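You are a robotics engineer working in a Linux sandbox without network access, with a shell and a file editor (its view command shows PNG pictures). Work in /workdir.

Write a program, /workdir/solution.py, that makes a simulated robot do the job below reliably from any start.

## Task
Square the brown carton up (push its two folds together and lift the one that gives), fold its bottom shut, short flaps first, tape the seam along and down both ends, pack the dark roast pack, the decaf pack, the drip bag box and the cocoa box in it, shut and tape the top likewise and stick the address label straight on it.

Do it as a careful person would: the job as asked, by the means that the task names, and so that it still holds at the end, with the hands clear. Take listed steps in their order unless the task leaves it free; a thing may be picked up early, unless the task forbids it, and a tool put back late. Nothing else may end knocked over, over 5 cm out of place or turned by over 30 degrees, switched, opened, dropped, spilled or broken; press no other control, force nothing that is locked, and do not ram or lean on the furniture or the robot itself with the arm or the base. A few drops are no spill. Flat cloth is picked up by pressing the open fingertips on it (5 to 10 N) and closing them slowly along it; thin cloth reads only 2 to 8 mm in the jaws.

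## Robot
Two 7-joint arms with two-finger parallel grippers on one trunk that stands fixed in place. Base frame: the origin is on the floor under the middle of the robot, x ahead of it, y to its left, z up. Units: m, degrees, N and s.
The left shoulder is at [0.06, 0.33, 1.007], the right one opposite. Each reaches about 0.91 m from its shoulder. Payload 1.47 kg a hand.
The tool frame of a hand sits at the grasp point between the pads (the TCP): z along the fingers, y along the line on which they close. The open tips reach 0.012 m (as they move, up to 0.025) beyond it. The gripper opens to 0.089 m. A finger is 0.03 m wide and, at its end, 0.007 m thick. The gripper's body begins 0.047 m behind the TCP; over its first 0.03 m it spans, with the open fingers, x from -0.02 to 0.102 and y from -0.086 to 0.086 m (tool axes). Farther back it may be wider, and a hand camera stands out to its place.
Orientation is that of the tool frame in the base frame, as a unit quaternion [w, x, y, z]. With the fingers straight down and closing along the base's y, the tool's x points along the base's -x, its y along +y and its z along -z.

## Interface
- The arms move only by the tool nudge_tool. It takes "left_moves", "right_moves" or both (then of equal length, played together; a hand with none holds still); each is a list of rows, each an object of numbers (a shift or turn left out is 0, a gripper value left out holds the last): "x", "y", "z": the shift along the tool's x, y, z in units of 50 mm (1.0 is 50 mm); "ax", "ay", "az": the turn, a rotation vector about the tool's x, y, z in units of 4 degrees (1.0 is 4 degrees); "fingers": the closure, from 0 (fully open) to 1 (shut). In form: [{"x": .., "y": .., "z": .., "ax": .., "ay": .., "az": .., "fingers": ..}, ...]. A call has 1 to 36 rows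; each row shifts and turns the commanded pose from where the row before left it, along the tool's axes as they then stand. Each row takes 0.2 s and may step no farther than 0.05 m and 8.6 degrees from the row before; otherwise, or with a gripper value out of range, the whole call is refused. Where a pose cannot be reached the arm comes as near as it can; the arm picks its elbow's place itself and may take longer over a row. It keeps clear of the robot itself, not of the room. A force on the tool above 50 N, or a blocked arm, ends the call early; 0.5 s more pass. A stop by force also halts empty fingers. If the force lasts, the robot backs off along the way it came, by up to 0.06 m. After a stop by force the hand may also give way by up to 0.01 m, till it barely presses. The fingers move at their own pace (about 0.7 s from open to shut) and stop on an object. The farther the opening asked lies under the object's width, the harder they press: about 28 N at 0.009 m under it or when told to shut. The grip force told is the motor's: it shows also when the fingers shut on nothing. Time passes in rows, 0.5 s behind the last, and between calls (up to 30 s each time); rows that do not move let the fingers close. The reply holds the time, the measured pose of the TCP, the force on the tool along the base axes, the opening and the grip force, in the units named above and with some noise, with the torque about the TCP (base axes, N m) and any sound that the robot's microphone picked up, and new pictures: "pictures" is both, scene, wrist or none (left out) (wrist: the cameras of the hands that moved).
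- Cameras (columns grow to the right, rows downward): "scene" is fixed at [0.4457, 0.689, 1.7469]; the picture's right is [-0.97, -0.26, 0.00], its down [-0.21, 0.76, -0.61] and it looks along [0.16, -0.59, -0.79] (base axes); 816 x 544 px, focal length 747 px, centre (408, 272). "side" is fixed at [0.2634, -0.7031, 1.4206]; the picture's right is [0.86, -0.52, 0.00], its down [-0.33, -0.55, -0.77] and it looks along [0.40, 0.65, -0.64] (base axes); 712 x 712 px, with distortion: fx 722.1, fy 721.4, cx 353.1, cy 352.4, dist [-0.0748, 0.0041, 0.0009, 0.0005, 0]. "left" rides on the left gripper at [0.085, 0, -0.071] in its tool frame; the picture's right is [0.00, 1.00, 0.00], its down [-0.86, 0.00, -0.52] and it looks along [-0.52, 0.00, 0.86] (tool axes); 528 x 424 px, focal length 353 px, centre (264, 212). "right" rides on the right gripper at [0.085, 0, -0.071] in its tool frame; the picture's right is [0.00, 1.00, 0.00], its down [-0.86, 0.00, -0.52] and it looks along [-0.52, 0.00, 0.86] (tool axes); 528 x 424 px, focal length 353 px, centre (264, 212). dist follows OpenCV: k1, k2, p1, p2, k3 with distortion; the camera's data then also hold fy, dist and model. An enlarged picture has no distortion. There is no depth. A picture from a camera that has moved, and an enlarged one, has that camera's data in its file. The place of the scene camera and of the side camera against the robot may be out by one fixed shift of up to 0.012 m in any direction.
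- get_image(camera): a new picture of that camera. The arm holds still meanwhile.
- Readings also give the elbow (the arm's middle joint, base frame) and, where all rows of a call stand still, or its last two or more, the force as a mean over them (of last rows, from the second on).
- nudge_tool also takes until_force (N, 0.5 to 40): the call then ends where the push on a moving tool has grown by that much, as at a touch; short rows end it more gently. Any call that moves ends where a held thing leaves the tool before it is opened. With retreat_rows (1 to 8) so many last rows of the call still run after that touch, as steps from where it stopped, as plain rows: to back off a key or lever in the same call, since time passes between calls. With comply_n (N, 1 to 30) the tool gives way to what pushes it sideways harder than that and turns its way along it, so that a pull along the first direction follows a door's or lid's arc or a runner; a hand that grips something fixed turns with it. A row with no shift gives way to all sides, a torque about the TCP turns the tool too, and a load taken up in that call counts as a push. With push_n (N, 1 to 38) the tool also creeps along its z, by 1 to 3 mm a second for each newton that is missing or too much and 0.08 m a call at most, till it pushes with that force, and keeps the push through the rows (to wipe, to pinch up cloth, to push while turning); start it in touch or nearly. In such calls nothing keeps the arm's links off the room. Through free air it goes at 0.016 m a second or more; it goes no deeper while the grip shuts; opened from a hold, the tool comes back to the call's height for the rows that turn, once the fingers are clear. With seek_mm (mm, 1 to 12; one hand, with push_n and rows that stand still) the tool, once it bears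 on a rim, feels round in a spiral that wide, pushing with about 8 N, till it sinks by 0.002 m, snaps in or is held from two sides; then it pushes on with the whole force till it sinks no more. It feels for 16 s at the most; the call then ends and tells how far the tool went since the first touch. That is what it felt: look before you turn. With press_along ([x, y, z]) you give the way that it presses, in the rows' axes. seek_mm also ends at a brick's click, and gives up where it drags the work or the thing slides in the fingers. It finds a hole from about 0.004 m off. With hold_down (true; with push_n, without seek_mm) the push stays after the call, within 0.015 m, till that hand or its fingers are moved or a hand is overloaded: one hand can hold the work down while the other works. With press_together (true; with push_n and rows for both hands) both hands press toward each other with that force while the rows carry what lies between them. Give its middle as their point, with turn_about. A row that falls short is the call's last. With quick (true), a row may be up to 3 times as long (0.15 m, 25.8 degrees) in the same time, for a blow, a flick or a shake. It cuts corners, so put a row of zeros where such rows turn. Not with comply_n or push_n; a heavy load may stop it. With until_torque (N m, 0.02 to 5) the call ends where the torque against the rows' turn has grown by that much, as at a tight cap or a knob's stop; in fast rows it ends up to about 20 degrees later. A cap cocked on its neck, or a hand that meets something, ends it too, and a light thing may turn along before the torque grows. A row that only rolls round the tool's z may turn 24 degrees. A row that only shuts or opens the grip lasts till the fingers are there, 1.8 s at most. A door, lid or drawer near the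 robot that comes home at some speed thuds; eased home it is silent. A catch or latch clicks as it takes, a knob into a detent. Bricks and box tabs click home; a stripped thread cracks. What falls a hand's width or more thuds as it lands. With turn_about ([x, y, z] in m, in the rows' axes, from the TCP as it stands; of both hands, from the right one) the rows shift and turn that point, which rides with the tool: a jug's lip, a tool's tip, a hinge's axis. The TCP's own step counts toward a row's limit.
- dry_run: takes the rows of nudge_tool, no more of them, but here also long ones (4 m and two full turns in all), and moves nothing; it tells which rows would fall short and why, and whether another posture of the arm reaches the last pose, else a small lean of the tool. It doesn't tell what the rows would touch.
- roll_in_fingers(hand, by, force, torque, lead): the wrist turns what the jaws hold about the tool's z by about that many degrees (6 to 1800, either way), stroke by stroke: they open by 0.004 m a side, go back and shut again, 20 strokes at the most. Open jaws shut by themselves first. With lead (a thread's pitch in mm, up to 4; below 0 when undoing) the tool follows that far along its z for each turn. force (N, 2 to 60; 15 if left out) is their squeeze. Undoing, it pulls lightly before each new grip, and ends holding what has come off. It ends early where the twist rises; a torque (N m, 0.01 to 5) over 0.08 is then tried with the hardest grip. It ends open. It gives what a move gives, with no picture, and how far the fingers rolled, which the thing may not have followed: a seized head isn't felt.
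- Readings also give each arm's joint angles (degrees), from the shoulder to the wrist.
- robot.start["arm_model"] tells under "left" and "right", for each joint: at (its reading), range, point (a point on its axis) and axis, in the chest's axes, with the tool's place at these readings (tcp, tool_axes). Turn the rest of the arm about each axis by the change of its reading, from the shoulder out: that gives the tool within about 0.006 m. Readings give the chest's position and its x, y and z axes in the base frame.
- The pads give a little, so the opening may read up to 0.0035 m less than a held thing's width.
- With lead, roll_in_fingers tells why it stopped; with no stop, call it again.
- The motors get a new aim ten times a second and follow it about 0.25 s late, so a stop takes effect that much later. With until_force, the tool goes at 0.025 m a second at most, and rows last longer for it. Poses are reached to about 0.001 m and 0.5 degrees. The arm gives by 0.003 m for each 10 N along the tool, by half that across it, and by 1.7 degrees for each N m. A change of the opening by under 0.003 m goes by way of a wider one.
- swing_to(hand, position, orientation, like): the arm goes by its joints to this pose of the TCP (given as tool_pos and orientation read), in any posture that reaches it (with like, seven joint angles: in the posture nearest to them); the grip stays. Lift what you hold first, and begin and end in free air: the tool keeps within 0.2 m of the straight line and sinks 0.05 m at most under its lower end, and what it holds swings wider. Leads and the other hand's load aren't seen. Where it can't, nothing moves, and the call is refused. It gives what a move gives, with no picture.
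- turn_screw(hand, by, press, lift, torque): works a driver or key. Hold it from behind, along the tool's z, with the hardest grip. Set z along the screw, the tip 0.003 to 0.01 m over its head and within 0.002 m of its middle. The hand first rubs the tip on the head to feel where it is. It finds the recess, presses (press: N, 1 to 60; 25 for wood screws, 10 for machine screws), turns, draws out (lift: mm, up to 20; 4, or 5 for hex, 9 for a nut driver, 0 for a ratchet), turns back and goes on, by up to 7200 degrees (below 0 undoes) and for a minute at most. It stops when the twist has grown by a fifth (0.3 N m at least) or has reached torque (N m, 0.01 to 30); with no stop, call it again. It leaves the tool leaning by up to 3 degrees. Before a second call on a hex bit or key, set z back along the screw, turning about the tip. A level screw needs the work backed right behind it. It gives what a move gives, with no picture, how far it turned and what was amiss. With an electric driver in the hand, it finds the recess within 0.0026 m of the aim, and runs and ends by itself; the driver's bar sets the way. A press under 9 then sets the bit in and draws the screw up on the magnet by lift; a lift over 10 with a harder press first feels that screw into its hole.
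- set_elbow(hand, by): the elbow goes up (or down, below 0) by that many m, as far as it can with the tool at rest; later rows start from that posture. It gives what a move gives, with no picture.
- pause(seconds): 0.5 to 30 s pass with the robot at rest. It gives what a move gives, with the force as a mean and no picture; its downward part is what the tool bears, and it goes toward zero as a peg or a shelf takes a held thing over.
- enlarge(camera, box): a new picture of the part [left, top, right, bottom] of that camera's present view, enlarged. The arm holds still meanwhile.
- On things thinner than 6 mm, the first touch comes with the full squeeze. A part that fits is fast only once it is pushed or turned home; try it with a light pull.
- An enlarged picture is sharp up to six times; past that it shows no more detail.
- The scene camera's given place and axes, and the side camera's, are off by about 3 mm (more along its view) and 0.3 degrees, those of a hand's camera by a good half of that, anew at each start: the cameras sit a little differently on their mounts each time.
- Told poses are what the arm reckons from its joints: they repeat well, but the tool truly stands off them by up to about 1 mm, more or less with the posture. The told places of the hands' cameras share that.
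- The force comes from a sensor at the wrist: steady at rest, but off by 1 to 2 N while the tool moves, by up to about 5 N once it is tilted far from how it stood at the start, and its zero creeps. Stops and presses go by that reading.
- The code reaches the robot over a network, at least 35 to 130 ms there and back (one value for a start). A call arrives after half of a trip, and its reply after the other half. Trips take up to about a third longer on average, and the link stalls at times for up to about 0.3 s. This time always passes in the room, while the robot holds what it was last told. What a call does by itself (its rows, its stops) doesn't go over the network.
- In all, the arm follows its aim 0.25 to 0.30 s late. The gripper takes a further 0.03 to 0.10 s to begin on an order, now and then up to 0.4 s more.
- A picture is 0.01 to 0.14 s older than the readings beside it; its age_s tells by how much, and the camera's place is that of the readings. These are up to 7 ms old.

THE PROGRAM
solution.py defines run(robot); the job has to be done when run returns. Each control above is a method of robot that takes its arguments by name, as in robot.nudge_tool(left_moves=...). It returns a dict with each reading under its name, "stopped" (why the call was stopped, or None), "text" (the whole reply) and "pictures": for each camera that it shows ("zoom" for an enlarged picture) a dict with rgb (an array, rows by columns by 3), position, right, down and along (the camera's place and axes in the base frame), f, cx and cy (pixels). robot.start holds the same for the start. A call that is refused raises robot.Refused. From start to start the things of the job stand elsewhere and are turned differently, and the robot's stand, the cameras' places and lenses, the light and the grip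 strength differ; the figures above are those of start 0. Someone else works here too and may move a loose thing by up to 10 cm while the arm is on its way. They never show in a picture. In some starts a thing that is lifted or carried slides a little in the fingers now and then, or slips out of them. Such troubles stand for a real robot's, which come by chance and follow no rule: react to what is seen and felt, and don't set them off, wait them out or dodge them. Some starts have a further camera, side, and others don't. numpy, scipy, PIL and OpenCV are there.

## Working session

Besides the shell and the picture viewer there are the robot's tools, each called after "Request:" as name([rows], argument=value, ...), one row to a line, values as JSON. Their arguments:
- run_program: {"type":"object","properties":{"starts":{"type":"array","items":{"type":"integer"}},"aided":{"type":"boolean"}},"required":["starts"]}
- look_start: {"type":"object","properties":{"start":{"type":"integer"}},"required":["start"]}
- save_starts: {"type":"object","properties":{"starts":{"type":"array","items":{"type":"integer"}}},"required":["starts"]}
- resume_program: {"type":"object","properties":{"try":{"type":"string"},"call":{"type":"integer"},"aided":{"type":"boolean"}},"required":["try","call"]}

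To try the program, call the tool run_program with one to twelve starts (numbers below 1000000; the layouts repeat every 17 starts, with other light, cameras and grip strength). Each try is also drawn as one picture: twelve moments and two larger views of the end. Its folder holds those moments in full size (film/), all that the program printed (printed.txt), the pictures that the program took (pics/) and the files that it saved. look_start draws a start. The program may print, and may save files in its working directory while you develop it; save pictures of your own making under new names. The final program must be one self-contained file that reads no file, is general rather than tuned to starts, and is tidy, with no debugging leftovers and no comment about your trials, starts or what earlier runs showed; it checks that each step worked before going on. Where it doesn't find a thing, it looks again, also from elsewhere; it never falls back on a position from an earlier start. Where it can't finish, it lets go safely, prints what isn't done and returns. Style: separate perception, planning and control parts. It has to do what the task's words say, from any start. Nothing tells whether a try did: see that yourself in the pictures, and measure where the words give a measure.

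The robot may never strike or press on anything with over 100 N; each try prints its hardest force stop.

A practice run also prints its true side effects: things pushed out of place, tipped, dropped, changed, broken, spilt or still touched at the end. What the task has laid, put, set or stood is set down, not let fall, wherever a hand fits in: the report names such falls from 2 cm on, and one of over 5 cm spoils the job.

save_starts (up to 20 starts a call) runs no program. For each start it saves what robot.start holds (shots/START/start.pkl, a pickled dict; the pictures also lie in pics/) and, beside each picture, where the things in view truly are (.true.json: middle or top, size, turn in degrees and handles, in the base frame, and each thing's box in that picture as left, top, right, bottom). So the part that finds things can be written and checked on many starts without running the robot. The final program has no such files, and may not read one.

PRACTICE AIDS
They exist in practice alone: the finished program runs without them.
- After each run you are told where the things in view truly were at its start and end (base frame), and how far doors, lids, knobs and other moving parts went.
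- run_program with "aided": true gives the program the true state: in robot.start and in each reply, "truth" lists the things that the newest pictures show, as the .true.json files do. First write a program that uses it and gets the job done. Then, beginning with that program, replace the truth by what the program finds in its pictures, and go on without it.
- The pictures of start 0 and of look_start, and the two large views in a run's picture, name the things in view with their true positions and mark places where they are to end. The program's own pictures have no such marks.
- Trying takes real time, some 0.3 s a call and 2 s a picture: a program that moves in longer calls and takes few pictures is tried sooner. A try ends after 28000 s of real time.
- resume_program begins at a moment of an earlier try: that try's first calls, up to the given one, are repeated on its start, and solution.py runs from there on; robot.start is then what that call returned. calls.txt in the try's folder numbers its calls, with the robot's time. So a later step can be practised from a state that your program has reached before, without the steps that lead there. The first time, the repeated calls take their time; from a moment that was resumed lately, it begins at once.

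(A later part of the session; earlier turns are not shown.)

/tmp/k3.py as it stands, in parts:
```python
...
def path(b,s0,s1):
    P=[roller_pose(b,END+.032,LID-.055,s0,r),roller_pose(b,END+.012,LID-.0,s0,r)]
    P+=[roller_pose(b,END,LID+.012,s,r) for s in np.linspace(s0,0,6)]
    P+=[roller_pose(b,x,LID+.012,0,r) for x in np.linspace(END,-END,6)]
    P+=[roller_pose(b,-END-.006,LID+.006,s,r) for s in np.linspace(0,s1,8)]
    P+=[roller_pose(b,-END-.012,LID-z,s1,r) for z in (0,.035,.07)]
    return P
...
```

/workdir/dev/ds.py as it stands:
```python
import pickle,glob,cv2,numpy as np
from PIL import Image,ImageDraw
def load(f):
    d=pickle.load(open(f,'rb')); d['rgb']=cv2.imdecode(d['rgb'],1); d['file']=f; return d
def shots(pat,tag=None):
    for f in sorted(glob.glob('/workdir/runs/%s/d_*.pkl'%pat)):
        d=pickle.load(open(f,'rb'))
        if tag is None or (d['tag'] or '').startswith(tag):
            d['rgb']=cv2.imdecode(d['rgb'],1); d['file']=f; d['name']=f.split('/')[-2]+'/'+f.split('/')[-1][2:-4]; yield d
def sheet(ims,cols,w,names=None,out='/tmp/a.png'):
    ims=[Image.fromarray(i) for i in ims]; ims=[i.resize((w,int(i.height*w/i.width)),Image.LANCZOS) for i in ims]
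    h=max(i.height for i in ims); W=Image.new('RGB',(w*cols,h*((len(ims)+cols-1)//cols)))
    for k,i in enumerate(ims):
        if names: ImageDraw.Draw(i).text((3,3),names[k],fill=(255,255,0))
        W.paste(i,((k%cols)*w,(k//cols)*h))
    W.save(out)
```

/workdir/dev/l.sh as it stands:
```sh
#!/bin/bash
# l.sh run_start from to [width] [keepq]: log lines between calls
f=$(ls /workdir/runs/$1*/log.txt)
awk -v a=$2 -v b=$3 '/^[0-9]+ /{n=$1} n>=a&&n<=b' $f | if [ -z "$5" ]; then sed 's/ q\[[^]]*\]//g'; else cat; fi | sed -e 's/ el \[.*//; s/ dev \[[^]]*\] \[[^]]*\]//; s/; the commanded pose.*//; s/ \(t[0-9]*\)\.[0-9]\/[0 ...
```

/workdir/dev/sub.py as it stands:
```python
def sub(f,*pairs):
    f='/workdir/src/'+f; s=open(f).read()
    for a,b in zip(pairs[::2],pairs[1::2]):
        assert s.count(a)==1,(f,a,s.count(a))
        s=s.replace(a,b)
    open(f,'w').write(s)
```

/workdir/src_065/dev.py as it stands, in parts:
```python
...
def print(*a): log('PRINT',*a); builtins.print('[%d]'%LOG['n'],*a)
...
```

Request:
run_program(starts=[69,70,73,75,76,78,80,81,83,84], aided=true)

```text
start 69: the program ran to its end; ended at 689 s after 373 calls; force stops 0; side effects: none; picture: runs/065_start69/film.png
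truly, at the start (base frame, m): brown carton middle [0.68, 0.035, 0.742], turned -90.0 degrees; dark roast pack middle [0.588, 0.385, 0.762], turned -69.0 degrees; brown carton inside top [0.63, 0.035, 0.838], turned -90.0 degrees; decaf pack middle [0.585, -0.332, 0.762], turned -2.0 degrees; drip bag box middle [0.543, 0.261, 0.76], turned -33.0 degrees; cocoa box middle [0.693, -0.322, 0.761], turned -1.0 degrees; address label middle [0.678, 0.335, 0.815], turned -90.0 degrees; brown carton left bottom flap middle [0.58, 0.05, 0.749], turned to 0.0 degrees (shut 90.0, open 0.0); brown carton front bottom flap middle [0.576, 0.035, 0.742], turned to 0.0 degrees (shut 90.0, open 0.0); brown carton back bottom flap middle [0.576, -0.155, 0.752], turned to 0.0 degrees (shut 90.0, open 0.0); brown carton right bottom flap middle [0.58, -0.17, 0.745], turned to -0.0 degrees (shut 90.0, open 0.0); brown carton left wall middle [0.68, 0.05, 0.749], turned to 2.0 degrees (shut 90.0, open 0.0); label feeder middle [0.706, 0.335, 0.777], turned -90.0 degrees
truly, at the end (base frame, m): brown carton middle [0.673, 0.045, 0.797], turned -40.0 degrees; dark roast pack middle [0.567, 0.003, 0.769], turned 139.0 degrees; brown carton inside top [0.61, -0.029, 0.748], turned -40.0 degrees; decaf pack middle [0.656, -0.071, 0.769], turned 142.0 degrees; drip bag box middle [0.574, -0.003, 0.811], turned -40.0 degrees; cocoa box middle [0.648, -0.065, 0.812], turned 140.0 degrees; address label middle [0.678, 0.335, 0.815], turned -90.0 degrees; brown carton back top flap middle [0.577, -0.078, 0.882], turned to 52.7 degrees (shut 90.0, open 0.0); brown carton back wall middle [0.552, -0.107, 0.797], turned to 91.9 degrees (shut 90.0, open 0.0); brown carton right top flap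 middle [0.66, -0.074, 0.85], turned to 89.0 degrees (shut 90.0, open 0.0); brown carton left top flap middle [0.565, 0.011, 0.85], turned to 88.9 degrees (shut 90.0, open 0.0); brown carton left wall middle [0.527, 0.041, 0.797], turned to 88.1 degrees (shut 90.0, open 0.0); brown carton front top flap middle [0.649, 0.017, 0.884], turned to 49.4 degrees (shut 90.0, open 0.0); label feeder middle [0.706, 0.335, 0.777], turned -90.0 degrees; red tape gun middle [0.759, -0.204, 0.789], turned -166.0 degrees; brown carton right wall middle [0.698, -0.104, 0.797], turned to 88.1 degrees (shut 90.0, open 0.0)
truly, parts that move: brown carton left bottom flap turns from 90 (shut) to 0 (open) degrees: 0 at the start, -0.1 to 97.4 on the way, 89.8 at the end; brown carton front bottom flap turns from 90 (shut) to 0 (open) degrees: 0 at the start, 0 to 90.2 on the way, 90 at the end; brown carton back bottom flap turns from 90 (shut) to 0 (open) degrees: 0 at the start, -0.8 to 90.3 on the way, 90 at the end; brown carton right bottom flap turns from 90 (shut) to 0 (open) degrees: -0 at the start, -0 to 96.6 on the way, 89.8 at the end; brown carton left wall turns from 90 (shut) to 0 (open) degrees: 2 at the start, 2 to 134.4 on the way, 88.1 at the end; brown carton right wall turns from 90 (shut) to 0 (open) degrees: 2 at the start, 2 to 134.4 on the way, 88.1 at the end; brown carton back wall turns from 90 (shut) to 0 (open) degrees: 178 at the start, 45.6 to 178 on the way, 91.9 at the end; brown carton right top flap turns from 90 (shut) to 0 (open) degrees: -0 at the start, -0.5 to 96.8 on the way, 89 at the end
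[349] While taping its top: it has slipped out of the fingers.
[369] Gave up taping its top: the tape gun cannot be found.
[369] Not done: taping its top; sticking the label on.
[373] t688 wall 1073

start 70: the program ran to its end; ended at 913 s after 490 calls; force stops 0; side effects: none; picture: runs/065_start70/film.png
truly, at the start (base frame, m): brown carton middle [0.68, -0.015, 0.742], turned -90.0 degrees; dark roast pack middle [0.54, 0.241, 0.762], turned -98.0 degrees; brown carton inside top [0.63, -0.015, 0.838], turned -90.0 degrees; decaf pack middle [0.585, -0.382, 0.762], turned -2.0 degrees; drip bag box middle [0.715, 0.162, 0.76], turned -3.0 degrees; cocoa box middle [0.741, -0.373, 0.761], turned -12.0 degrees; address label middle [0.678, 0.285, 0.815], turned -90.0 degrees; brown carton left bottom flap middle [0.58, 0.0, 0.749], turned to 0.0 degrees (shut 90.0, open 0.0); brown carton front bottom flap middle [0.576, -0.015, 0.742], turned to 0.0 degrees (shut 90.0, open 0.0); label feeder middle [0.706, 0.285, 0.777], turned -90.0 degrees; brown carton back bottom flap middle [0.576, -0.205, 0.752], turned to 0.0 degrees (shut 90.0, open 0.0); brown carton right bottom flap middle [0.58, -0.22, 0.745], turned to -0.0 degrees (shut 90.0, open 0.0); brown carton left wall middle [0.68, 0.0, 0.749], turned to 2.0 degrees (shut 90.0, open 0.0)
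truly, at the end (base frame, m): brown carton middle [0.679, 0.037, 0.797], turned -41.0 degrees; dark roast pack middle [0.576, -0.001, 0.769], turned -41.0 degrees; brown carton inside top [0.615, -0.036, 0.748], turned -41.0 degrees; decaf pack middle [0.661, -0.074, 0.769], turned 139.0 degrees; drip bag box middle [0.581, -0.006, 0.811], turned -41.0 degrees; cocoa box middle [0.651, -0.065, 0.812], turned 139.0 degrees; address label middle [0.646, -0.005, 0.855], turned -131.0 degrees; brown carton back top flap middle [0.587, -0.076, 0.853], turned to 90.0 degrees (shut 90.0, open 0.0); brown carton back wall middle [0.555, -0.112, 0.797], turned to 91.5 degrees (shut 90.0, open 0.0); brown carton right top flap middle [0.664, -0.081, 0.849], turned to 89.8 degrees (shut 90.0, open 0.0); brown carton left top flap middle [0.57, 0.005, 0.849], turned to 89.8 degrees (shut 90.0, open 0.0); brown carton left wall middle [0.533, 0.036, 0.797], turned to 88.5 degrees (shut 90.0, open 0.0); label feeder middle [0.706, 0.285, 0.777], turned -90.0 degrees; brown carton right wall middle [0.701, -0.112, 0.797], turned to 88.5 degrees (shut 90.0, open 0.0); brown carton front top flap middle [0.647, 0.0, 0.853], turned to 90.1 degrees (shut 90.0, open 0.0); brown carton back bottom flap middle [0.587, -0.076, 0.742], turned to 90.0 degrees (shut 90.0, open 0.0)
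truly, parts that move: brown carton left bottom flap turns from 90 (shut) to 0 (open) degrees: 0 at the start, -0.2 to 98 on the way, 89.8 at the end; brown carton front bottom flap turns from 90 (shut) to 0 (open) degrees: 0 at the start, 0 to 90.3 on the way, 90 at the end; brown carton back bottom flap turns from 90 (shut) to 0 (open) degrees: 0 at the start, -0.9 to 90.3 on the way, 90 at the end; brown carton right bottom flap turns from 90 (shut) to 0 (open) degrees: -0 at the start, -0 to 97.1 on the way, 89.8 at the end; brown carton left wall turns from 90 (shut) to 0 (open) degrees: 2 at the start, 2 to 135 on the way, 88.5 at the end; brown carton left top flap turns from 90 (shut) to 0 (open) degrees: 0 at the start, 0 to 96.9 on the way, 89.8 at the end; brown carton front top flap turns from 90 (shut) to 0 (open) degrees: 0 at the start, 0 to 90.2 on the way, 90.1 at the end; brown carton back wall turns from 90 (shut) to 0 (open) degrees: 178 at the start, 45 to 178 on the way, 91.5 at the end
[17] While squaring the carton up: the left hand has met nothing.
[21]    not done: squaring the carton up
[490] The carton is packed, taped and labelled.
[490] t913 wall 1409

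start 73: the program ran to its end; ended at 852 s after 451 calls; force stops 0; side effects: none; picture: runs/065_start73/film.png
truly, at the start (base frame, m): brown carton middle [0.641, -0.076, 0.742], turned -97.0 degrees; dark roast pack middle [0.542, 0.22, 0.762], turned -98.0 degrees; brown carton inside top [0.592, -0.071, 0.838], turned -97.0 degrees; decaf pack middle [0.588, -0.423, 0.762], turned -7.0 degrees; drip bag box middle [0.798, 0.073, 0.76], turned 0.0 degrees; cocoa box middle [0.696, -0.443, 0.761], turned -1.0 degrees; address label middle [0.68, 0.266, 0.815], turned -86.0 degrees; brown carton back bottom flap middle [0.516, -0.253, 0.752], turned to 0.0 degrees (shut 90.0, open 0.0); brown carton right bottom flap middle [0.518, -0.269, 0.745], turned to -0.0 degrees (shut 90.0, open 0.0); brown carton left bottom flap middle [0.543, -0.05, 0.749], turned to 0.0 degrees (shut 90.0, open 0.0); brown carton back wall middle [0.619, -0.265, 0.752], turned to 178.0 degrees (shut 90.0, open 0.0); brown carton front bottom flap middle [0.538, -0.065, 0.742], turned to 0.0 degrees (shut 90.0, open 0.0); brown carton right wall middle [0.617, -0.28, 0.745], turned to 2.0 degrees (shut 90.0, open 0.0); brown carton left wall middle [0.643, -0.061, 0.749], turned to 2.0 degrees (shut 90.0, open 0.0); label feeder middle [0.708, 0.267, 0.777], turned -86.0 degrees; brown carton back top flap middle [0.722, -0.277, 0.752], turned to 0.0 degrees (shut 90.0, open 0.0)
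truly, at the end (base frame, m): brown carton middle [0.676, 0.027, 0.797], turned -41.0 degrees; dark roast pack middle [0.569, -0.011, 0.769], turned -41.0 degrees; brown carton inside top [0.612, -0.046, 0.748], turned -41.0 degrees; decaf pack middle [0.656, -0.088, 0.769], turned 138.0 degrees; drip bag box middle [0.575, -0.016, 0.811], turned -41.0 degrees; cocoa box middle [0.646, -0.079, 0.812], turned 138.0 degrees; address label middle [0.641, -0.012, 0.855], turned -131.0 degrees; brown carton back top flap middle [0.582, -0.085, 0.853], turned to 90.0 degrees (shut 90.0, open 0.0); brown carton back wall middle [0.551, -0.121, 0.797], turned to 91.1 degrees (shut 90.0, open 0.0); brown carton right top flap middle [0.661, -0.09, 0.849], turned to 89.8 degrees (shut 90.0, open 0.0); brown carton left top flap middle [0.566, -0.005, 0.849], turned to 89.8 degrees (shut 90.0, open 0.0); label feeder middle [0.708, 0.267, 0.777], turned -86.0 degrees; brown carton left wall middle [0.529, 0.026, 0.797], turned to 88.9 degrees (shut 90.0, open 0.0); brown carton right wall middle [0.697, -0.121, 0.797], turned to 88.9 degrees (shut 90.0, open 0.0); brown carton front top flap middle [0.644, -0.009, 0.853], turned to 90.1 degrees (shut 90.0, open 0.0); brown carton back bottom flap middle [0.582, -0.085, 0.742], turned to 90.0 degrees (shut 90.0, open 0.0)
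truly, parts that move: brown carton back bottom flap turns from 90 (shut) to 0 (open) degrees: 0 at the start, 0 to 90.3 on the way, 90 at the end; brown carton right bottom flap turns from 90 (shut) to 0 (open) degrees: -0 at the start, -0 to 96.7 on the way, 89.8 at the end; brown carton left bottom flap turns from 90 (shut) to 0 (open) degrees: 0 at the start, -0.1 to 97 on the way, 89.8 at the end; brown carton back wall turns from 90 (shut) to 0 (open) degrees: 178 at the start, 45 to 178 on the way, 91.1 at the end; brown carton front bottom flap turns from 90 (shut) to 0 (open) degrees: 0 at the start, 0 to 90.2 on the way, 90 at the end; brown carton right wall turns from 90 (shut) to 0 (open) degrees: 2 at the start, 2 to 135 on the way, 88.9 at the end; brown carton left wall turns from 90 (shut) to 0 (open) degrees: 2 at the start, 2 to 135 on the way, 88.9 at the end; brown carton back top flap turns from 90 (shut) to 0 (open) degrees: 0 at the start, -1 to 90.3 on the way, 90 at the end
[451] The carton is packed, taped and labelled.
[451] t852 wall 1327

start 75: the program ran to its end; ended at 953 s after 503 calls; force stops 0; side effects: none; picture: runs/065_start75/film.png
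truly, at the start (base frame, m): brown carton middle [0.654, 0.1, 0.742], turned -90.0 degrees; dark roast pack middle [0.588, 0.28, 0.762], turned -95.0 degrees; brown carton inside top [0.605, 0.1, 0.838], turned -90.0 degrees; decaf pack middle [0.587, -0.269, 0.762], turned -26.0 degrees; drip bag box middle [0.876, 0.254, 0.76], turned -134.0 degrees; cocoa box middle [0.754, -0.317, 0.761], turned -1.0 degrees; address label middle [0.636, 0.431, 0.815], turned -94.0 degrees; brown carton left bottom flap middle [0.555, 0.115, 0.749], turned to 0.0 degrees (shut 90.0, open 0.0); brown carton front bottom flap middle [0.551, 0.099, 0.742], turned to 0.0 degrees (shut 90.0, open 0.0); label feeder middle [0.663, 0.429, 0.777], turned -94.0 degrees; brown carton left wall middle [0.654, 0.115, 0.749], turned to 2.0 degrees (shut 90.0, open 0.0); brown carton back bottom flap middle [0.551, -0.09, 0.752], turned to 0.0 degrees (shut 90.0, open 0.0); brown carton right bottom flap middle [0.555, -0.106, 0.745], turned to -0.0 degrees (shut 90.0, open 0.0); brown carton left top flap middle [0.754, 0.115, 0.749], turned to 0.0 degrees (shut 90.0, open 0.0); brown carton front top flap middle [0.758, 0.1, 0.742], turned to 0.0 degrees (shut 90.0, open 0.0); brown carton back wall middle [0.655, -0.09, 0.752], turned to 178.0 degrees (shut 90.0, open 0.0)
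truly, at the end (base frame, m): brown carton middle [0.677, 0.037, 0.797], turned -41.0 degrees; dark roast pack middle [0.572, 0.0, 0.769], turned -41.0 degrees; brown carton inside top [0.614, -0.035, 0.748], turned -41.0 degrees; decaf pack middle [0.661, -0.075, 0.769], turned 140.0 degrees; drip bag box middle [0.579, -0.006, 0.811], turned -40.0 degrees; cocoa box middle [0.652, -0.068, 0.812], turned 139.0 degrees; address label middle [0.645, -0.002, 0.855], turned -131.0 degrees; brown carton back top flap middle [0.585, -0.075, 0.853], turned to 89.9 degrees (shut 90.0, open 0.0); brown carton back wall middle [0.553, -0.111, 0.797], turned to 91.4 degrees (shut 90.0, open 0.0); brown carton right top flap middle [0.662, -0.08, 0.849], turned to 89.9 degrees (shut 90.0, open 0.0); brown carton left top flap middle [0.568, 0.006, 0.849], turned to 89.9 degrees (shut 90.0, open 0.0); label feeder middle [0.663, 0.429, 0.777], turned -94.0 degrees; brown carton left wall middle [0.531, 0.037, 0.797], turned to 88.6 degrees (shut 90.0, open 0.0); brown carton right wall middle [0.699, -0.111, 0.797], turned to 88.6 degrees (shut 90.0, open 0.0); brown carton front top flap middle [0.646, 0.001, 0.853], turned to 90.1 degrees (shut 90.0, open 0.0); brown carton back bottom flap middle [0.585, -0.075, 0.742], turned to 90.0 degrees (shut 90.0, open 0.0)
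truly, parts that move: brown carton left bottom flap turns from 90 (shut) to 0 (open) degrees: 0 at the start, -0.1 to 97.4 on the way, 89.8 at the end; brown carton front bottom flap turns from 90 (shut) to 0 (open) degrees: 0 at the start, -0.1 to 90.2 on the way, 90 at the end; brown carton left wall turns from 90 (shut) to 0 (open) degrees: 2 at the start, 2 to 133.5 on the way, 88.6 at the end; brown carton back bottom flap turns from 90 (shut) to 0 (open) degrees: 0 at the start, 0 to 90.3 on the way, 90 at the end; brown carton right bottom flap turns from 90 (shut) to 0 (open) degrees: -0 at the start, -0 to 96.6 on the way, 89.8 at the end; brown carton left top flap turns from 90 (shut) to 0 (open) degrees: 0 at the start, 0 to 97.2 on the way, 89.9 at the end; brown carton front top flap turns from 90 (shut) to 0 (open) degrees: 0 at the start, 0 to 90.2 on the way, 90.1 at the end; brown carton back wall turns from 90 (shut) to 0 (open) degrees: 178 at the start, 46.5 to 178 on the way, 91.4 at the end
[307] While packing the cocoa box: it has slipped out of the fingers.
[318]    not done: packing the cocoa box
[503] The carton is packed, taped and labelled.
[503] t953 wall 1598

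start 76: the program ran to its end; ended at 826 s after 441 calls; force stops 0; side effects: none; picture: runs/065_start76/film.png
truly, at the start (base frame, m): brown carton middle [0.658, 0.144, 0.742], turned -84.0 degrees; dark roast pack middle [0.593, 0.354, 0.762], turned -29.0 degrees; brown carton inside top [0.609, 0.139, 0.838], turned -84.0 degrees; decaf pack middle [0.58, -0.205, 0.762], turned 21.0 degrees; drip bag box middle [0.71, 0.32, 0.76], turned 3.0 degrees; cocoa box middle [0.715, -0.256, 0.761], turned 83.0 degrees; address label middle [0.728, 0.471, 0.815], turned -120.0 degrees; red tape gun middle [0.743, -0.385, 0.769], turned -1.0 degrees; brown carton left bottom flap middle [0.557, 0.149, 0.749], turned to 0.0 degrees (shut 90.0, open 0.0); brown carton front bottom flap middle [0.555, 0.133, 0.742], turned to 0.0 degrees (shut 90.0, open 0.0)
truly, at the end (base frame, m): brown carton middle [0.677, 0.036, 0.797], turned -42.0 degrees; dark roast pack middle [0.574, 0.001, 0.769], turned -41.0 degrees; brown carton inside top [0.613, -0.036, 0.748], turned -42.0 degrees; decaf pack middle [0.661, -0.076, 0.769], turned 139.0 degrees; drip bag box middle [0.578, -0.005, 0.811], turned -41.0 degrees; cocoa box middle [0.651, -0.067, 0.812], turned 139.0 degrees; address label middle [0.644, -0.002, 0.855], turned -131.0 degrees; brown carton back top flap middle [0.585, -0.077, 0.853], turned to 89.9 degrees (shut 90.0, open 0.0); brown carton back wall middle [0.553, -0.113, 0.797], turned to 91.9 degrees (shut 90.0, open 0.0); brown carton right top flap middle [0.662, -0.081, 0.849], turned to 89.9 degrees (shut 90.0, open 0.0); brown carton left top flap middle [0.569, 0.005, 0.849], turned to 89.9 degrees (shut 90.0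, open 0.0); brown carton left wall middle [0.532, 0.036, 0.797], turned to 88.1 degrees (shut 90.0, open 0.0); brown carton right wall middle [0.699, -0.112, 0.797], turned to 88.1 degrees (shut 90.0, open 0.0); brown carton front top flap middle [0.645, 0.0, 0.853], turned to 90.1 degrees (shut 90.0, open 0.0); brown carton back bottom flap middle [0.585, -0.077, 0.742], turned to 90.0 degrees (shut 90.0, open 0.0)
truly, parts that move: brown carton left bottom flap turns from 90 (shut) to 0 (open) degrees: 0 at the start, 0 to 97.4 on the way, 89.8 at the end; brown carton front bottom flap turns from 90 (shut) to 0 (open) degrees: 0 at the start, 0 to 90.2 on the way, 90 at the end; brown carton back bottom flap turns from 90 (shut) to 0 (open) degrees: 0 at the start, -1.5 to 90.3 on the way, 90 at the end; brown carton back wall turns from 90 (shut) to 0 (open) degrees: 178 at the start, 46.2 to 178 on the way, 91.9 at the end; brown carton back top flap turns from 90 (shut) to 0 (open) degrees: 0 at the start, -0.8 to 90.3 on the way, 89.9 at the end; brown carton right bottom flap turns from 90 (shut) to 0 (open) degrees: -0 at the start, -0 to 96.7 on the way, 89.8 at the end; brown carton right wall turns from 90 (shut) to 0 (open) degrees: 2 at the start, 2 to 92.3 on the way, 88.1 at the end; brown carton left wall turns from 90 (shut) to 0 (open) degrees: 2 at the start, 2 to 133.8 on the way, 88.1 at the end
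[441] The carton is packed, taped and labelled.
[441] t826 wall 1332

start 78: the program ran to its end; ended at 841 s after 455 calls; force stops 0; side effects: none; picture: runs/065_start78/film.png
truly, at the start (base frame, m): brown carton middle [0.669, 0.025, 0.742], turned -88.0 degrees; dark roast pack middle [0.588, 0.24, 0.762], turned 144.0 degrees; brown carton inside top [0.619, 0.023, 0.838], turned -88.0 degrees; decaf pack middle [0.592, -0.316, 0.762], turned -1.0 degrees; drip bag box middle [0.713, 0.191, 0.76], turned -174.0 degrees; cocoa box middle [0.711, -0.321, 0.761], turned -16.0 degrees; address label middle [0.804, 0.328, 0.815], turned -75.0 degrees; brown carton back bottom flap middle [0.573, -0.169, 0.752], turned to 0.0 degrees (shut 90.0, open 0.0); brown carton front bottom flap middle [0.565, 0.021, 0.742], turned to 0.0 degrees (shut 90.0, open 0.0); brown carton left bottom flap middle [0.568, 0.036, 0.749], turned to 0.0 degrees (shut 90.0, open 0.0); brown carton back wall middle [0.677, -0.164, 0.752], turned to 178.0 degrees (shut 90.0, open 0.0); brown carton left wall middle [0.668, 0.04, 0.749], turned to 2.0 degrees (shut 90.0, open 0.0)
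truly, at the end (base frame, m): brown carton middle [0.68, 0.035, 0.797], turned -42.0 degrees; dark roast pack middle [0.578, -0.002, 0.769], turned 140.0 degrees; brown carton inside top [0.616, -0.038, 0.748], turned -42.0 degrees; decaf pack middle [0.666, -0.075, 0.769], turned 140.0 degrees; drip bag box middle [0.584, -0.004, 0.811], turned 139.0 degrees; cocoa box middle [0.658, -0.068, 0.812], turned 139.0 degrees; address label middle [0.647, -0.005, 0.855], turned -130.0 degrees; brown carton back top flap middle [0.588, -0.078, 0.853], turned to 90.0 degrees (shut 90.0, open 0.0); brown carton back wall middle [0.556, -0.114, 0.797], turned to 91.9 degrees (shut 90.0, open 0.0); brown carton right top flap middle [0.665, -0.083, 0.849], turned to 89.9 degrees (shut 90.0, open 0.0); brown carton left top flap middle [0.571, 0.003, 0.849], turned to 89.9 degrees (shut 90.0, open 0.0); brown carton left wall middle [0.534, 0.034, 0.797], turned to 88.1 degrees (shut 90.0, open 0.0); brown carton right wall middle [0.702, -0.114, 0.797], turned to 88.1 degrees (shut 90.0, open 0.0); brown carton front top flap middle [0.648, -0.001, 0.853], turned to 90.1 degrees (shut 90.0, open 0.0); brown carton back bottom flap middle [0.588, -0.078, 0.742], turned to 90.0 degrees (shut 90.0, open 0.0)
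truly, parts that move: brown carton back bottom flap turns from 90 (shut) to 0 (open) degrees: 0 at the start, -1.4 to 90.3 on the way, 90 at the end; brown carton front bottom flap turns from 90 (shut) to 0 (open) degrees: 0 at the start, 0 to 90.2 on the way, 90 at the end; brown carton left bottom flap turns from 90 (shut) to 0 (open) degrees: 0 at the start, -0.1 to 97.4 on the way, 89.8 at the end; brown carton back wall turns from 90 (shut) to 0 (open) degrees: 178 at the start, 45 to 178 on the way, 91.9 at the end; brown carton left wall turns from 90 (shut) to 0 (open) degrees: 2 at the start, 2 to 135 on the way, 88.1 at the end; brown carton left top flap turns from 90 (shut) to 0 (open) degrees: 0 at the start, 0 to 95.9 on the way, 89.9 at the end; brown carton front top flap turns from 90 (shut) to 0 (open) degrees: 0 at the start, 0 to 90.2 on the way, 90.1 at the end; brown carton back top flap turns from 90 (shut) to 0 (open) degrees: 0 at the start, -1 to 90.3 on the way, 90 at the end
[455] The carton is packed, taped and labelled.
[455] t841 wall 1329

start 80: the program ran to its end; ended at 954 s after 504 calls; force stops 0; side effects: none; picture: runs/065_start80/film.png
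truly, at the start (base frame, m): brown carton middle [0.64, -0.013, 0.742], turned -83.0 degrees; dark roast pack middle [0.645, 0.269, 0.762], turned -136.0 degrees; brown carton inside top [0.591, -0.019, 0.838], turned -83.0 degrees; decaf pack middle [0.637, -0.363, 0.762], turned 1.0 degrees; drip bag box middle [0.891, 0.17, 0.76], turned 95.0 degrees; cocoa box middle [0.747, -0.352, 0.761], turned 110.0 degrees; address label middle [0.772, 0.304, 0.815], turned -86.0 degrees; brown carton left bottom flap middle [0.539, -0.01, 0.749], turned to 0.0 degrees (shut 90.0, open 0.0); brown carton front bottom flap middle [0.537, -0.026, 0.742], turned to 0.0 degrees (shut 90.0, open 0.0); brown carton left wall middle [0.638, 0.002, 0.749], turned to 2.0 degrees (shut 90.0, open 0.0); label feeder middle [0.8, 0.306, 0.777], turned -86.0 degrees; red tape gun middle [0.751, -0.523, 0.769], turned -13.0 degrees; brown carton left top flap middle [0.738, 0.013, 0.749], turned to 0.0 degrees (shut 90.0, open 0.0); brown carton front top flap middle [0.743, -0.001, 0.742], turned to 0.0 degrees (shut 90.0, open 0.0)
truly, at the end (base frame, m): brown carton middle [0.673, 0.04, 0.797], turned -42.0 degrees; dark roast pack middle [0.568, 0.002, 0.769], turned 139.0 degrees; brown carton inside top [0.609, -0.033, 0.748], turned -42.0 degrees; decaf pack middle [0.655, -0.072, 0.769], turned 138.0 degrees; drip bag box middle [0.574, -0.002, 0.811], turned 138.0 degrees; cocoa box middle [0.646, -0.065, 0.812], turned -42.0 degrees; address label middle [0.639, -0.001, 0.855], turned -132.0 degrees; brown carton back top flap middle [0.581, -0.073, 0.853], turned to 90.0 degrees (shut 90.0, open 0.0); brown carton back wall middle [0.549, -0.11, 0.797], turned to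 92.0 degrees (shut 90.0, open 0.0); brown carton right top flap middle [0.658, -0.078, 0.849], turned to 89.8 degrees (shut 90.0, open 0.0); brown carton left top flap middle [0.564, 0.008, 0.849], turned to 89.8 degrees (shut 90.0, open 0.0); brown carton left wall middle [0.527, 0.039, 0.797], turned to 88.0 degrees (shut 90.0, open 0.0); brown carton right wall middle [0.695, -0.109, 0.797], turned to 88.0 degrees (shut 90.0, open 0.0); brown carton front top flap middle [0.641, 0.004, 0.853], turned to 90.1 degrees (shut 90.0, open 0.0); brown carton back bottom flap middle [0.581, -0.073, 0.742], turned to 90.0 degrees (shut 90.0, open 0.0)
truly, parts that move: brown carton left bottom flap turns from 90 (shut) to 0 (open) degrees: 0 at the start, 0 to 96.3 on the way, 89.8 at the end; brown carton front bottom flap turns from 90 (shut) to 0 (open) degrees: 0 at the start, -0.6 to 90.2 on the way, 90 at the end; brown carton left wall turns from 90 (shut) to 0 (open) degrees: 2 at the start, 2 to 132.8 on the way, 88 at the end; brown carton left top flap turns from 90 (shut) to 0 (open) degrees: 0 at the start, 0 to 95.7 on the way, 89.8 at the end; brown carton front top flap turns from 90 (shut) to 0 (open) degrees: 0 at the start, -0.4 to 90.2 on the way, 90.1 at the end; brown carton back bottom flap turns from 90 (shut) to 0 (open) degrees: 0 at the start, -1.5 to 90.3 on the way, 90 at the end; brown carton right bottom flap turns from 90 (shut) to 0 (open) degrees: -0 at the start, -0 to 96.8 on the way, 89.8 at the end; brown carton back wall turns from 90 (shut) to 0 (open) degrees: 178 at the start, 47.2 to 178 on the way, 92 at the end
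[271] While packing the drip bag box: the left hand has met nothing.
[282]    not done: packing the drip bag box
[504] The carton is packed, taped and labelled.
[504] t954 wall 1601

start 81: the program ran to its end; ended at 871 s after 461 calls; force stops 0; side effects: none; picture: runs/065_start81/film.png
truly, at the start (base frame, m): brown carton middle [0.68, 0.035, 0.742], turned -90.0 degrees; dark roast pack middle [0.539, 0.235, 0.762], turned 117.0 degrees; brown carton inside top [0.63, 0.035, 0.838], turned -90.0 degrees; decaf pack middle [0.585, -0.332, 0.762], turned -2.0 degrees; drip bag box middle [0.591, 0.359, 0.76], turned -90.0 degrees; cocoa box middle [0.71, -0.332, 0.761], turned 2.0 degrees; address label middle [0.678, 0.335, 0.815], turned -90.0 degrees; brown carton back bottom flap middle [0.576, -0.155, 0.752], turned to 0.0 degrees (shut 90.0, open 0.0); brown carton right bottom flap middle [0.58, -0.17, 0.745], turned to -0.0 degrees (shut 90.0, open 0.0); brown carton front bottom flap middle [0.576, 0.035, 0.742], turned to 0.0 degrees (shut 90.0, open 0.0); brown carton left bottom flap middle [0.58, 0.05, 0.749], turned to 0.0 degrees (shut 90.0, open 0.0); brown carton back wall middle [0.68, -0.155, 0.752], turned to 178.0 degrees (shut 90.0, open 0.0); brown carton right wall middle [0.68, -0.17, 0.745], turned to 2.0 degrees (shut 90.0, open 0.0); brown carton left wall middle [0.68, 0.05, 0.749], turned to 2.0 degrees (shut 90.0, open 0.0); label feeder middle [0.706, 0.335, 0.777], turned -90.0 degrees; brown carton back top flap middle [0.784, -0.155, 0.752], turned to 0.0 degrees (shut 90.0, open 0.0)
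truly, at the end (base frame, m): brown carton middle [0.676, 0.039, 0.797], turned -42.0 degrees; dark roast pack middle [0.571, 0.001, 0.769], turned 138.0 degrees; brown carton inside top [0.612, -0.033, 0.748], turned -42.0 degrees; decaf pack middle [0.656, -0.072, 0.769], turned 138.0 degrees; drip bag box middle [0.575, -0.001, 0.811], turned 138.0 degrees; cocoa box middle [0.644, -0.064, 0.812], turned 138.0 degrees; address label middle [0.643, 0.0, 0.855], turned -132.0 degrees; brown carton back top flap middle [0.582, -0.072, 0.853], turned to 89.9 degrees (shut 90.0, open 0.0); brown carton back wall middle [0.55, -0.108, 0.797], turned to 91.3 degrees (shut 90.0, open 0.0); brown carton right top flap middle [0.66, -0.077, 0.849], turned to 89.8 degrees (shut 90.0, open 0.0); brown carton left top flap middle [0.566, 0.009, 0.849], turned to 89.8 degrees (shut 90.0, open 0.0); brown carton left wall middle [0.53, 0.04, 0.797], turned to 88.7 degrees (shut 90.0, open 0.0); label feeder middle [0.706, 0.335, 0.777], turned -90.0 degrees; brown carton front top flap middle [0.644, 0.003, 0.853], turned to 90.1 degrees (shut 90.0, open 0.0); brown carton right wall middle [0.697, -0.109, 0.797], turned to 88.7 degrees (shut 90.0, open 0.0); brown carton back bottom flap middle [0.582, -0.072, 0.742], turned to 90.0 degrees (shut 90.0, open 0.0)
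truly, parts that move: brown carton back bottom flap turns from 90 (shut) to 0 (open) degrees: 0 at the start, 0 to 90.3 on the way, 90 at the end; brown carton right bottom flap turns from 90 (shut) to 0 (open) degrees: -0 at the start, -0 to 97.2 on the way, 89.8 at the end; brown carton front bottom flap turns from 90 (shut) to 0 (open) degrees: 0 at the start, 0 to 90.2 on the way, 90 at the end; brown carton left bottom flap turns from 90 (shut) to 0 (open) degrees: 0 at the start, -0.1 to 96.9 on the way, 89.8 at the end; brown carton back wall turns from 90 (shut) to 0 (open) degrees: 178 at the start, 45 to 178 on the way, 91.3 at the end; brown carton right wall turns from 90 (shut) to 0 (open) degrees: 2 at the start, 2 to 135 on the way, 88.7 at the end; brown carton left wall turns from 90 (shut) to 0 (open) degrees: 2 at the start, 2 to 135 on the way, 88.7 at the end; brown carton back top flap turns from 90 (shut) to 0 (open) degrees: 0 at the start, -0.4 to 90.3 on the way, 89.9 at the end
[461] The carton is packed, taped and labelled.
[461] t871 wall 1434

start 83: the program ran to its end; ended at 877 s after 451 calls; force stops 0; side effects: none; picture: runs/065_start83/film.png
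truly, at the start (base frame, m): brown carton middle [0.647, 0.043, 0.742], turned -91.0 degrees; dark roast pack middle [0.567, 0.209, 0.762], turned -4.0 degrees; brown carton inside top [0.597, 0.043, 0.838], turned -91.0 degrees; decaf pack middle [0.584, -0.319, 0.762], turned 175.0 degrees; drip bag box middle [0.604, 0.36, 0.76], turned 147.0 degrees; cocoa box middle [0.762, -0.336, 0.761], turned -10.0 degrees; address label middle [0.786, 0.304, 0.815], turned -75.0 degrees; brown carton back bottom flap middle [0.541, -0.146, 0.752], turned to 0.0 degrees (shut 90.0, open 0.0); brown carton right bottom flap middle [0.545, -0.161, 0.745], turned to -0.0 degrees (shut 90.0, open 0.0); brown carton front bottom flap middle [0.543, 0.044, 0.742], turned to 0.0 degrees (shut 90.0, open 0.0); brown carton left bottom flap middle [0.547, 0.059, 0.749], turned to 0.0 degrees (shut 90.0, open 0.0); brown carton back wall middle [0.645, -0.147, 0.752], turned to 178.0 degrees (shut 90.0, open 0.0); brown carton right wall middle [0.645, -0.162, 0.745], turned to 2.0 degrees (shut 90.0, open 0.0)
truly, at the end (base frame, m): brown carton middle [0.675, 0.038, 0.797], turned -41.0 degrees; dark roast pack middle [0.573, 0.002, 0.769], turned -40.0 degrees; brown carton inside top [0.612, -0.035, 0.748], turned -41.0 degrees; decaf pack middle [0.661, -0.072, 0.769], turned -40.0 degrees; drip bag box middle [0.579, -0.002, 0.811], turned 139.0 degrees; cocoa box middle [0.651, -0.065, 0.812], turned 139.0 degrees; address label middle [0.642, 0.001, 0.855], turned -131.0 degrees; brown carton back top flap middle [0.584, -0.075, 0.853], turned to 89.9 degrees (shut 90.0, open 0.0); brown carton back wall middle [0.552, -0.112, 0.797], turned to 91.5 degrees (shut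 90.0, open 0.0); brown carton right top flap middle [0.661, -0.08, 0.849], turned to 89.8 degrees (shut 90.0, open 0.0); brown carton left top flap middle [0.566, 0.006, 0.849], turned to 89.8 degrees (shut 90.0, open 0.0); brown carton left wall middle [0.529, 0.036, 0.797], turned to 88.5 degrees (shut 90.0, open 0.0); brown carton right wall middle [0.698, -0.111, 0.797], turned to 88.5 degrees (shut 90.0, open 0.0); brown carton front top flap middle [0.644, 0.001, 0.853], turned to 90.0 degrees (shut 90.0, open 0.0); brown carton back bottom flap middle [0.584, -0.075, 0.742], turned to 90.0 degrees (shut 90.0, open 0.0)
truly, parts that move: brown carton back bottom flap turns from 90 (shut) to 0 (open) degrees: 0 at the start, 0 to 90.3 on the way, 90 at the end; brown carton right bottom flap turns from 90 (shut) to 0 (open) degrees: -0 at the start, -0 to 97.5 on the way, 89.8 at the end; brown carton front bottom flap turns from 90 (shut) to 0 (open) degrees: 0 at the start, 0 to 90.3 on the way, 90 at the end; brown carton left bottom flap turns from 90 (shut) to 0 (open) degrees: 0 at the start, -0.1 to 97.3 on the way, 89.8 at the end; brown carton back wall turns from 90 (shut) to 0 (open) degrees: 178 at the start, 45 to 178 on the way, 91.5 at the end; brown carton right wall turns from 90 (shut) to 0 (open) degrees: 2 at the start, 2 to 135 on the way, 88.5 at the end; brown carton right top flap turns from 90 (shut) to 0 (open) degrees: -0 at the start, -0.3 to 97.1 on the way, 89.8 at the end; brown carton back top flap turns from 90 (shut) to 0 (open) degrees: 0 at the start, -0.8 to 90.3 on the way, 89.9 at the end
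[451] The carton is packed, taped and labelled.
[451] t877 wall 1430

start 84: the program ran to its end; ended at 892 s after 477 calls; force stops 0; side effects: none; picture: runs/065_start84/film.png
truly, at the start (base frame, m): brown carton middle [0.678, -0.035, 0.742], turned -94.0 degrees; dark roast pack middle [0.615, 0.31, 0.762], turned -143.0 degrees; brown carton inside top [0.629, -0.032, 0.838], turned -94.0 degrees; decaf pack middle [0.641, -0.402, 0.762], turned -14.0 degrees; drip bag box middle [0.726, 0.149, 0.76], turned 110.0 degrees; cocoa box middle [0.858, -0.316, 0.761], turned -26.0 degrees; address label middle [0.729, 0.314, 0.815], turned -97.0 degrees; brown carton back bottom flap middle [0.562, -0.217, 0.752], turned to 0.0 degrees (shut 90.0, open 0.0); brown carton right bottom flap middle [0.564, -0.233, 0.745], turned to -0.0 degrees (shut 90.0, open 0.0); brown carton front bottom flap middle [0.575, -0.028, 0.742], turned to 0.0 degrees (shut 90.0, open 0.0); brown carton left bottom flap middle [0.58, -0.013, 0.749], turned to 0.0 degrees (shut 90.0, open 0.0); brown carton back wall middle [0.665, -0.225, 0.752], turned to 178.0 degrees (shut 90.0, open 0.0); brown carton right wall middle [0.664, -0.24, 0.745], turned to 2.0 degrees (shut 90.0, open 0.0); brown carton left wall middle [0.679, -0.02, 0.749], turned to 2.0 degrees (shut 90.0, open 0.0); brown carton back top flap middle [0.769, -0.232, 0.752], turned to 0.0 degrees (shut 90.0, open 0.0); brown carton right top flap middle [0.764, -0.247, 0.745], turned to -0.0 degrees (shut 90.0, open 0.0)
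truly, at the end (base frame, m): brown carton middle [0.677, 0.036, 0.797], turned -41.0 degrees; dark roast pack middle [0.571, -0.002, 0.769], turned 138.0 degrees; brown carton inside top [0.613, -0.037, 0.748], turned -41.0 degrees; decaf pack middle [0.657, -0.079, 0.769], turned 138.0 degrees; drip bag box middle [0.578, -0.008, 0.811], turned -41.0 degrees; cocoa box middle [0.649, -0.07, 0.812], turned 139.0 degrees; address label middle [0.64, -0.003, 0.855], turned -132.0 degrees; brown carton back top flap middle [0.583, -0.075, 0.853], turned to 90.0 degrees (shut 90.0, open 0.0); brown carton back wall middle [0.551, -0.112, 0.797], turned to 91.1 degrees (shut 90.0, open 0.0); brown carton right top flap middle [0.661, -0.081, 0.849], turned to 89.8 degrees (shut 90.0, open 0.0); brown carton left top flap middle [0.567, 0.005, 0.849], turned to 89.8 degrees (shut 90.0, open 0.0); brown carton left wall middle [0.53, 0.036, 0.797], turned to 88.9 degrees (shut 90.0, open 0.0); brown carton right wall middle [0.698, -0.112, 0.797], turned to 88.9 degrees (shut 90.0, open 0.0); brown carton front top flap middle [0.645, 0.0, 0.853], turned to 90.1 degrees (shut 90.0, open 0.0); brown carton back bottom flap middle [0.583, -0.075, 0.742], turned to 90.0 degrees (shut 90.0, open 0.0); label feeder middle [0.757, 0.311, 0.777], turned -97.0 degrees
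truly, parts that move: brown carton back bottom flap turns from 90 (shut) to 0 (open) degrees: 0 at the start, 0 to 90.3 on the way, 90 at the end; brown carton right bottom flap turns from 90 (shut) to 0 (open) degrees: -0 at the start, -0 to 97.2 on the way, 89.8 at the end; brown carton front bottom flap turns from 90 (shut) to 0 (open) degrees: 0 at the start, -0.1 to 90.2 on the way, 90 at the end; brown carton left bottom flap turns from 90 (shut) to 0 (open) degrees: 0 at the start, -0.1 to 96.2 on the way, 89.8 at the end; brown carton back wall turns from 90 (shut) to 0 (open) degrees: 178 at the start, 45 to 178 on the way, 91.1 at the end; brown carton right wall turns from 90 (shut) to 0 (open) degrees: 2 at the start, 2 to 135 on the way, 88.9 at the end; brown carton left wall turns from 90 (shut) to 0 (open) degrees: 2 at the start, 2 to 135 on the way, 88.9 at the end; brown carton back top flap turns from 90 (shut) to 0 (open) degrees: 0 at the start, -1.4 to 90.3 on the way, 90 at the end
[477] The carton is packed, taped and labelled.
[477] t892 wall 1385
```

```bash
cd /workdir
dev/l.sh 065_start69 338 352 150 | grep -v "^ C\| pic "; grep -h "# squeeze2" runs/065*/log.txt | cut -c17-22 | paste -sd' '; python3 - <<'EOF'
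import sys; sys.path.insert(0,'/workdir/dev')
from ds import *
D=[d for d in shots('065_start69') if int(d['name'].split('/')[1][:3])>=350]
print([d['name'][12:] for d in D]); print(D[-1]['T']['red tape gun'])
sheet([D[0]['rgb'],D[-3]['rgb']],2,600)
EOF
```

```text
 < [727 -444 769] 9.7 skew 0.0
339 r[654 -483 845] F[-0.4 -0.4 -1.1] w55 
340 
342 r[652 -484 774] F[-0.6 -0.1 -1.0] w55 
343 r[652 -484 774] F[0.2 0.0 -0.5] w22 
344 r[603 -492 974] F[-0.4 -0.4 -4.9] w22 
 MOVED red tape gun [690 -460 769] -> [642 -468 967] yaw 10 tilt 2 since 343
345 r[569 -350 1218] F[-0.5 -0.5 -5.2] w22 
 MOVED red tape gun [642 -468 967] -> [587 -344 1176] yaw 86 tilt 91 since 344
346 l[450 300 1080] F[-0.2 -0.7 -0.5] w89 
347 l[559 -139 1118] F[0.0 -0.5 0.0] w0 
348 
349 r[570 -230 1219] F[-0.5 -0.1 -1.2] w0 !! stopped in row 4 (right hand): the held thing left the tool
 MOVED decaf pack [656 -75 769] -> [656 -71 769] yaw 142 tilt 0 since 348
 MOVED cocoa box [648 -68 812] -> [648 -65 812] yaw 140 tilt 0 since 348
 MOVED red tape gun [587 -344 1176] -> [759 -204 789] yaw -166 tilt 90 since 348
PRINT While taping its top: it has slipped out of the fingers.
351 r[569 -230 1228] F[-0.7 -0.2 -1.1] w0 
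352 l[558 -140 1128] F[0.5 -0.6 -0.4] w0 
 6.9 d  8.5 d  7.9 d  7.8 d  7.6 d  7.6 d  8.8 d  7.1 d  7.2 d  7.7 d
['350_scene', '355_left', '356_right', '359_left', '360_right', '363_right', '365_right', '367_right', '369_right', '370_scene']
{'name': 'red tape gun', 'centre': [0.759, -0.204, 0.789], 'size': [0.307, 0.125, 0.058], 'yaw': -166.0, 'tilt': 90, 'foot_top_z': [0.676, 0.903], 'handles': [[0.85, -0.182, 0.772]], 'clock': 363}
```

View /tmp/a.png

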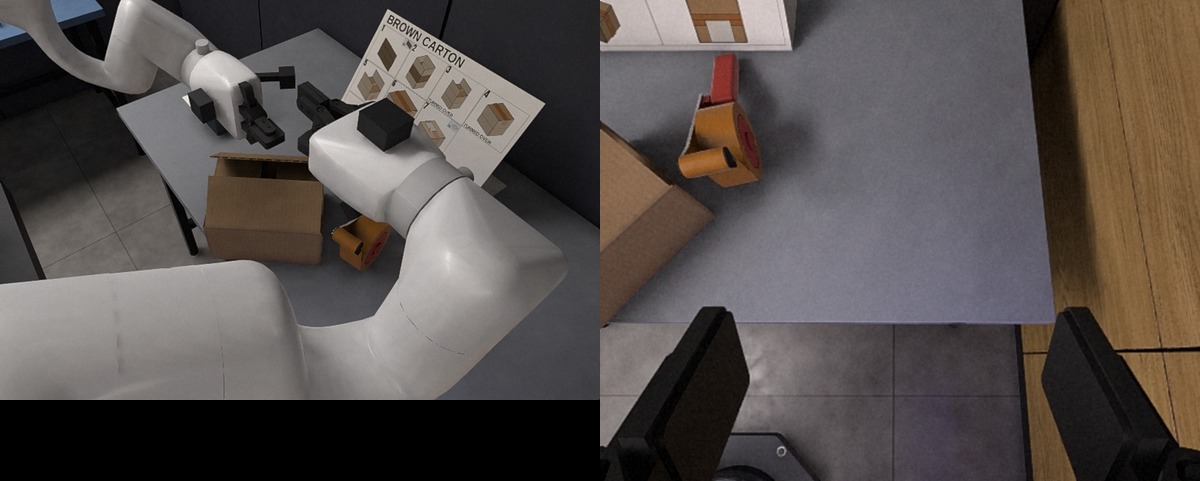

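```bash
cd /workdir && dev/l.sh 065_start80 256 271 130 | grep -v "^ C\| pic " | head -14; grep -h "# label\|# tape\|# early\|# cut" runs/065*/log.txt | sed 's/ dev.*//; s/ *# //' | sort | awk '{k=$1; $1=""; a[k]=a[k]";"$0} END{for(k in a)print k,a[k]}'; grep -h "fit err" runs/065*/log.txt | awk '{print $3,$NF}' | sort | awk '{if(!($1 in m))m[$1]=$2; M[$1]=$2} END{for(k in m)print k,m[k],M[k]}' | paste -sd';'; grep -n "note(\|scene.view('left')\|scene.view(hand)$" src/e_job.py | cut -c1-90
```

```text
256 l[836 175 808] F[-1.3 0.3 4.6] w0 
257 l[748 175 804] F[0.5 0.0 -0.2] w0 
 MOVED drip bag box [845 172 760] -> [817 171 760] yaw 94 tilt 0 since 256
258 l[748 175 820] F[0.6 -0.1 -0.2] w0 
259 l[747 175 1021] F[0.5 0.0 0.0] w0 
 > good drip bag box
260 l[649 197 1041] F[0.3 0.2 -0.1] w89 
 < [816 173 768] 94.1 skew 0.0
262 l[808 174 855] F[0.7 0.0 0.4] w0 
263 
264 l[808 175 825] F[0.5 -0.1 0.1] w0 
 MOVED drip bag box [817 171 760] -> [842 120 760] yaw 95 tilt 0 since 263
265 l[808 174 822] F[0.4 0.1 -0.1] w0 
266 l[808 174 820] F[0.6 0.0 -0.1] w0 
tape ; 0.69 0.55 0.06; 0.69 0.55 0.17; 0.69 0.57 0.07; 0.69 0.57 0.08; 0.70 0.56 0.08; 0.70 0.58 0.07; 0.70 0.58 0.08; 0.70 0.58 0.12; 0.70 0.59 0.11; 0.71 0.58 0.06; 0.71 0.58 0.12; 0.71 0.60 0.10; 0.72 0.57 0.11; 0.72 0.58 0.07; 0.72 0.58 0.09; 0.72 0.59 0.08; 0.72 0.59 0.12; 0.73 0.59 0.10; 0.74 0.58 0.10
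cut ; at -38; at -38; at -38; at -38; at -38; at -38; at -38; at -38; at -38; at -38; at -38; at -38; at -38; at -38; at -38; at -38; at -44; at -44; at -50
early ; -0.1; -0.3; -0.3; -2.2; -2.2; -2.3; -2.5; -2.8; -2.9; -3.5; -4.5; 0.1; 0.2; 0.4; 0.4; 0.8; 2.9; 3.0; 3.0
label ; -0.8 1.2 1.1; -1.4 0.5 -0.2; -2.6 -1.4 -0.3; -2.8 -0.9 0.2; -3.4 0.5 -0.0; -3.4 0.6 0.1; -3.7 -0.9 -0.4; -4.7 1.6 -0.0; -5.6 -1.7 0.1
bottom.folded 0.76 0.98;top.shut 0.74 0.93;bottom.open 0.81 0.98;top.folded 0.80 1.00;TUBE 0.80 0.95;top.open 0.87 0.98;bottom.shut 0.76 0.96
123:    def note(self, text, hand='right'):
184:        self.note('squeeze %.1f' % (arms.squeeze(hinge.y) - free))
188:        self.note('squeeze2 %.1f' % (arms.squeeze(hinge.y) - free))
349:            self.note('tape %.2f %.2f %.2f' % (tape_on_seam(box, near), tape_on_leg(bo
422:            self.note('push %.1f drag %.1f depth %.1f' % (force @ normal, force @ np.c
455:        self.note('early %.1f' % ((push / STIFFNESS - depth) * 1000))
482:        self.note('cut at %d' % swing)
571:        scene.view(hand)
601:            self.note('label %.1f %.1f %.1f' % (*(spot.axes.T @ (label.point - spot.po
623:        self.scene.view('left')
```

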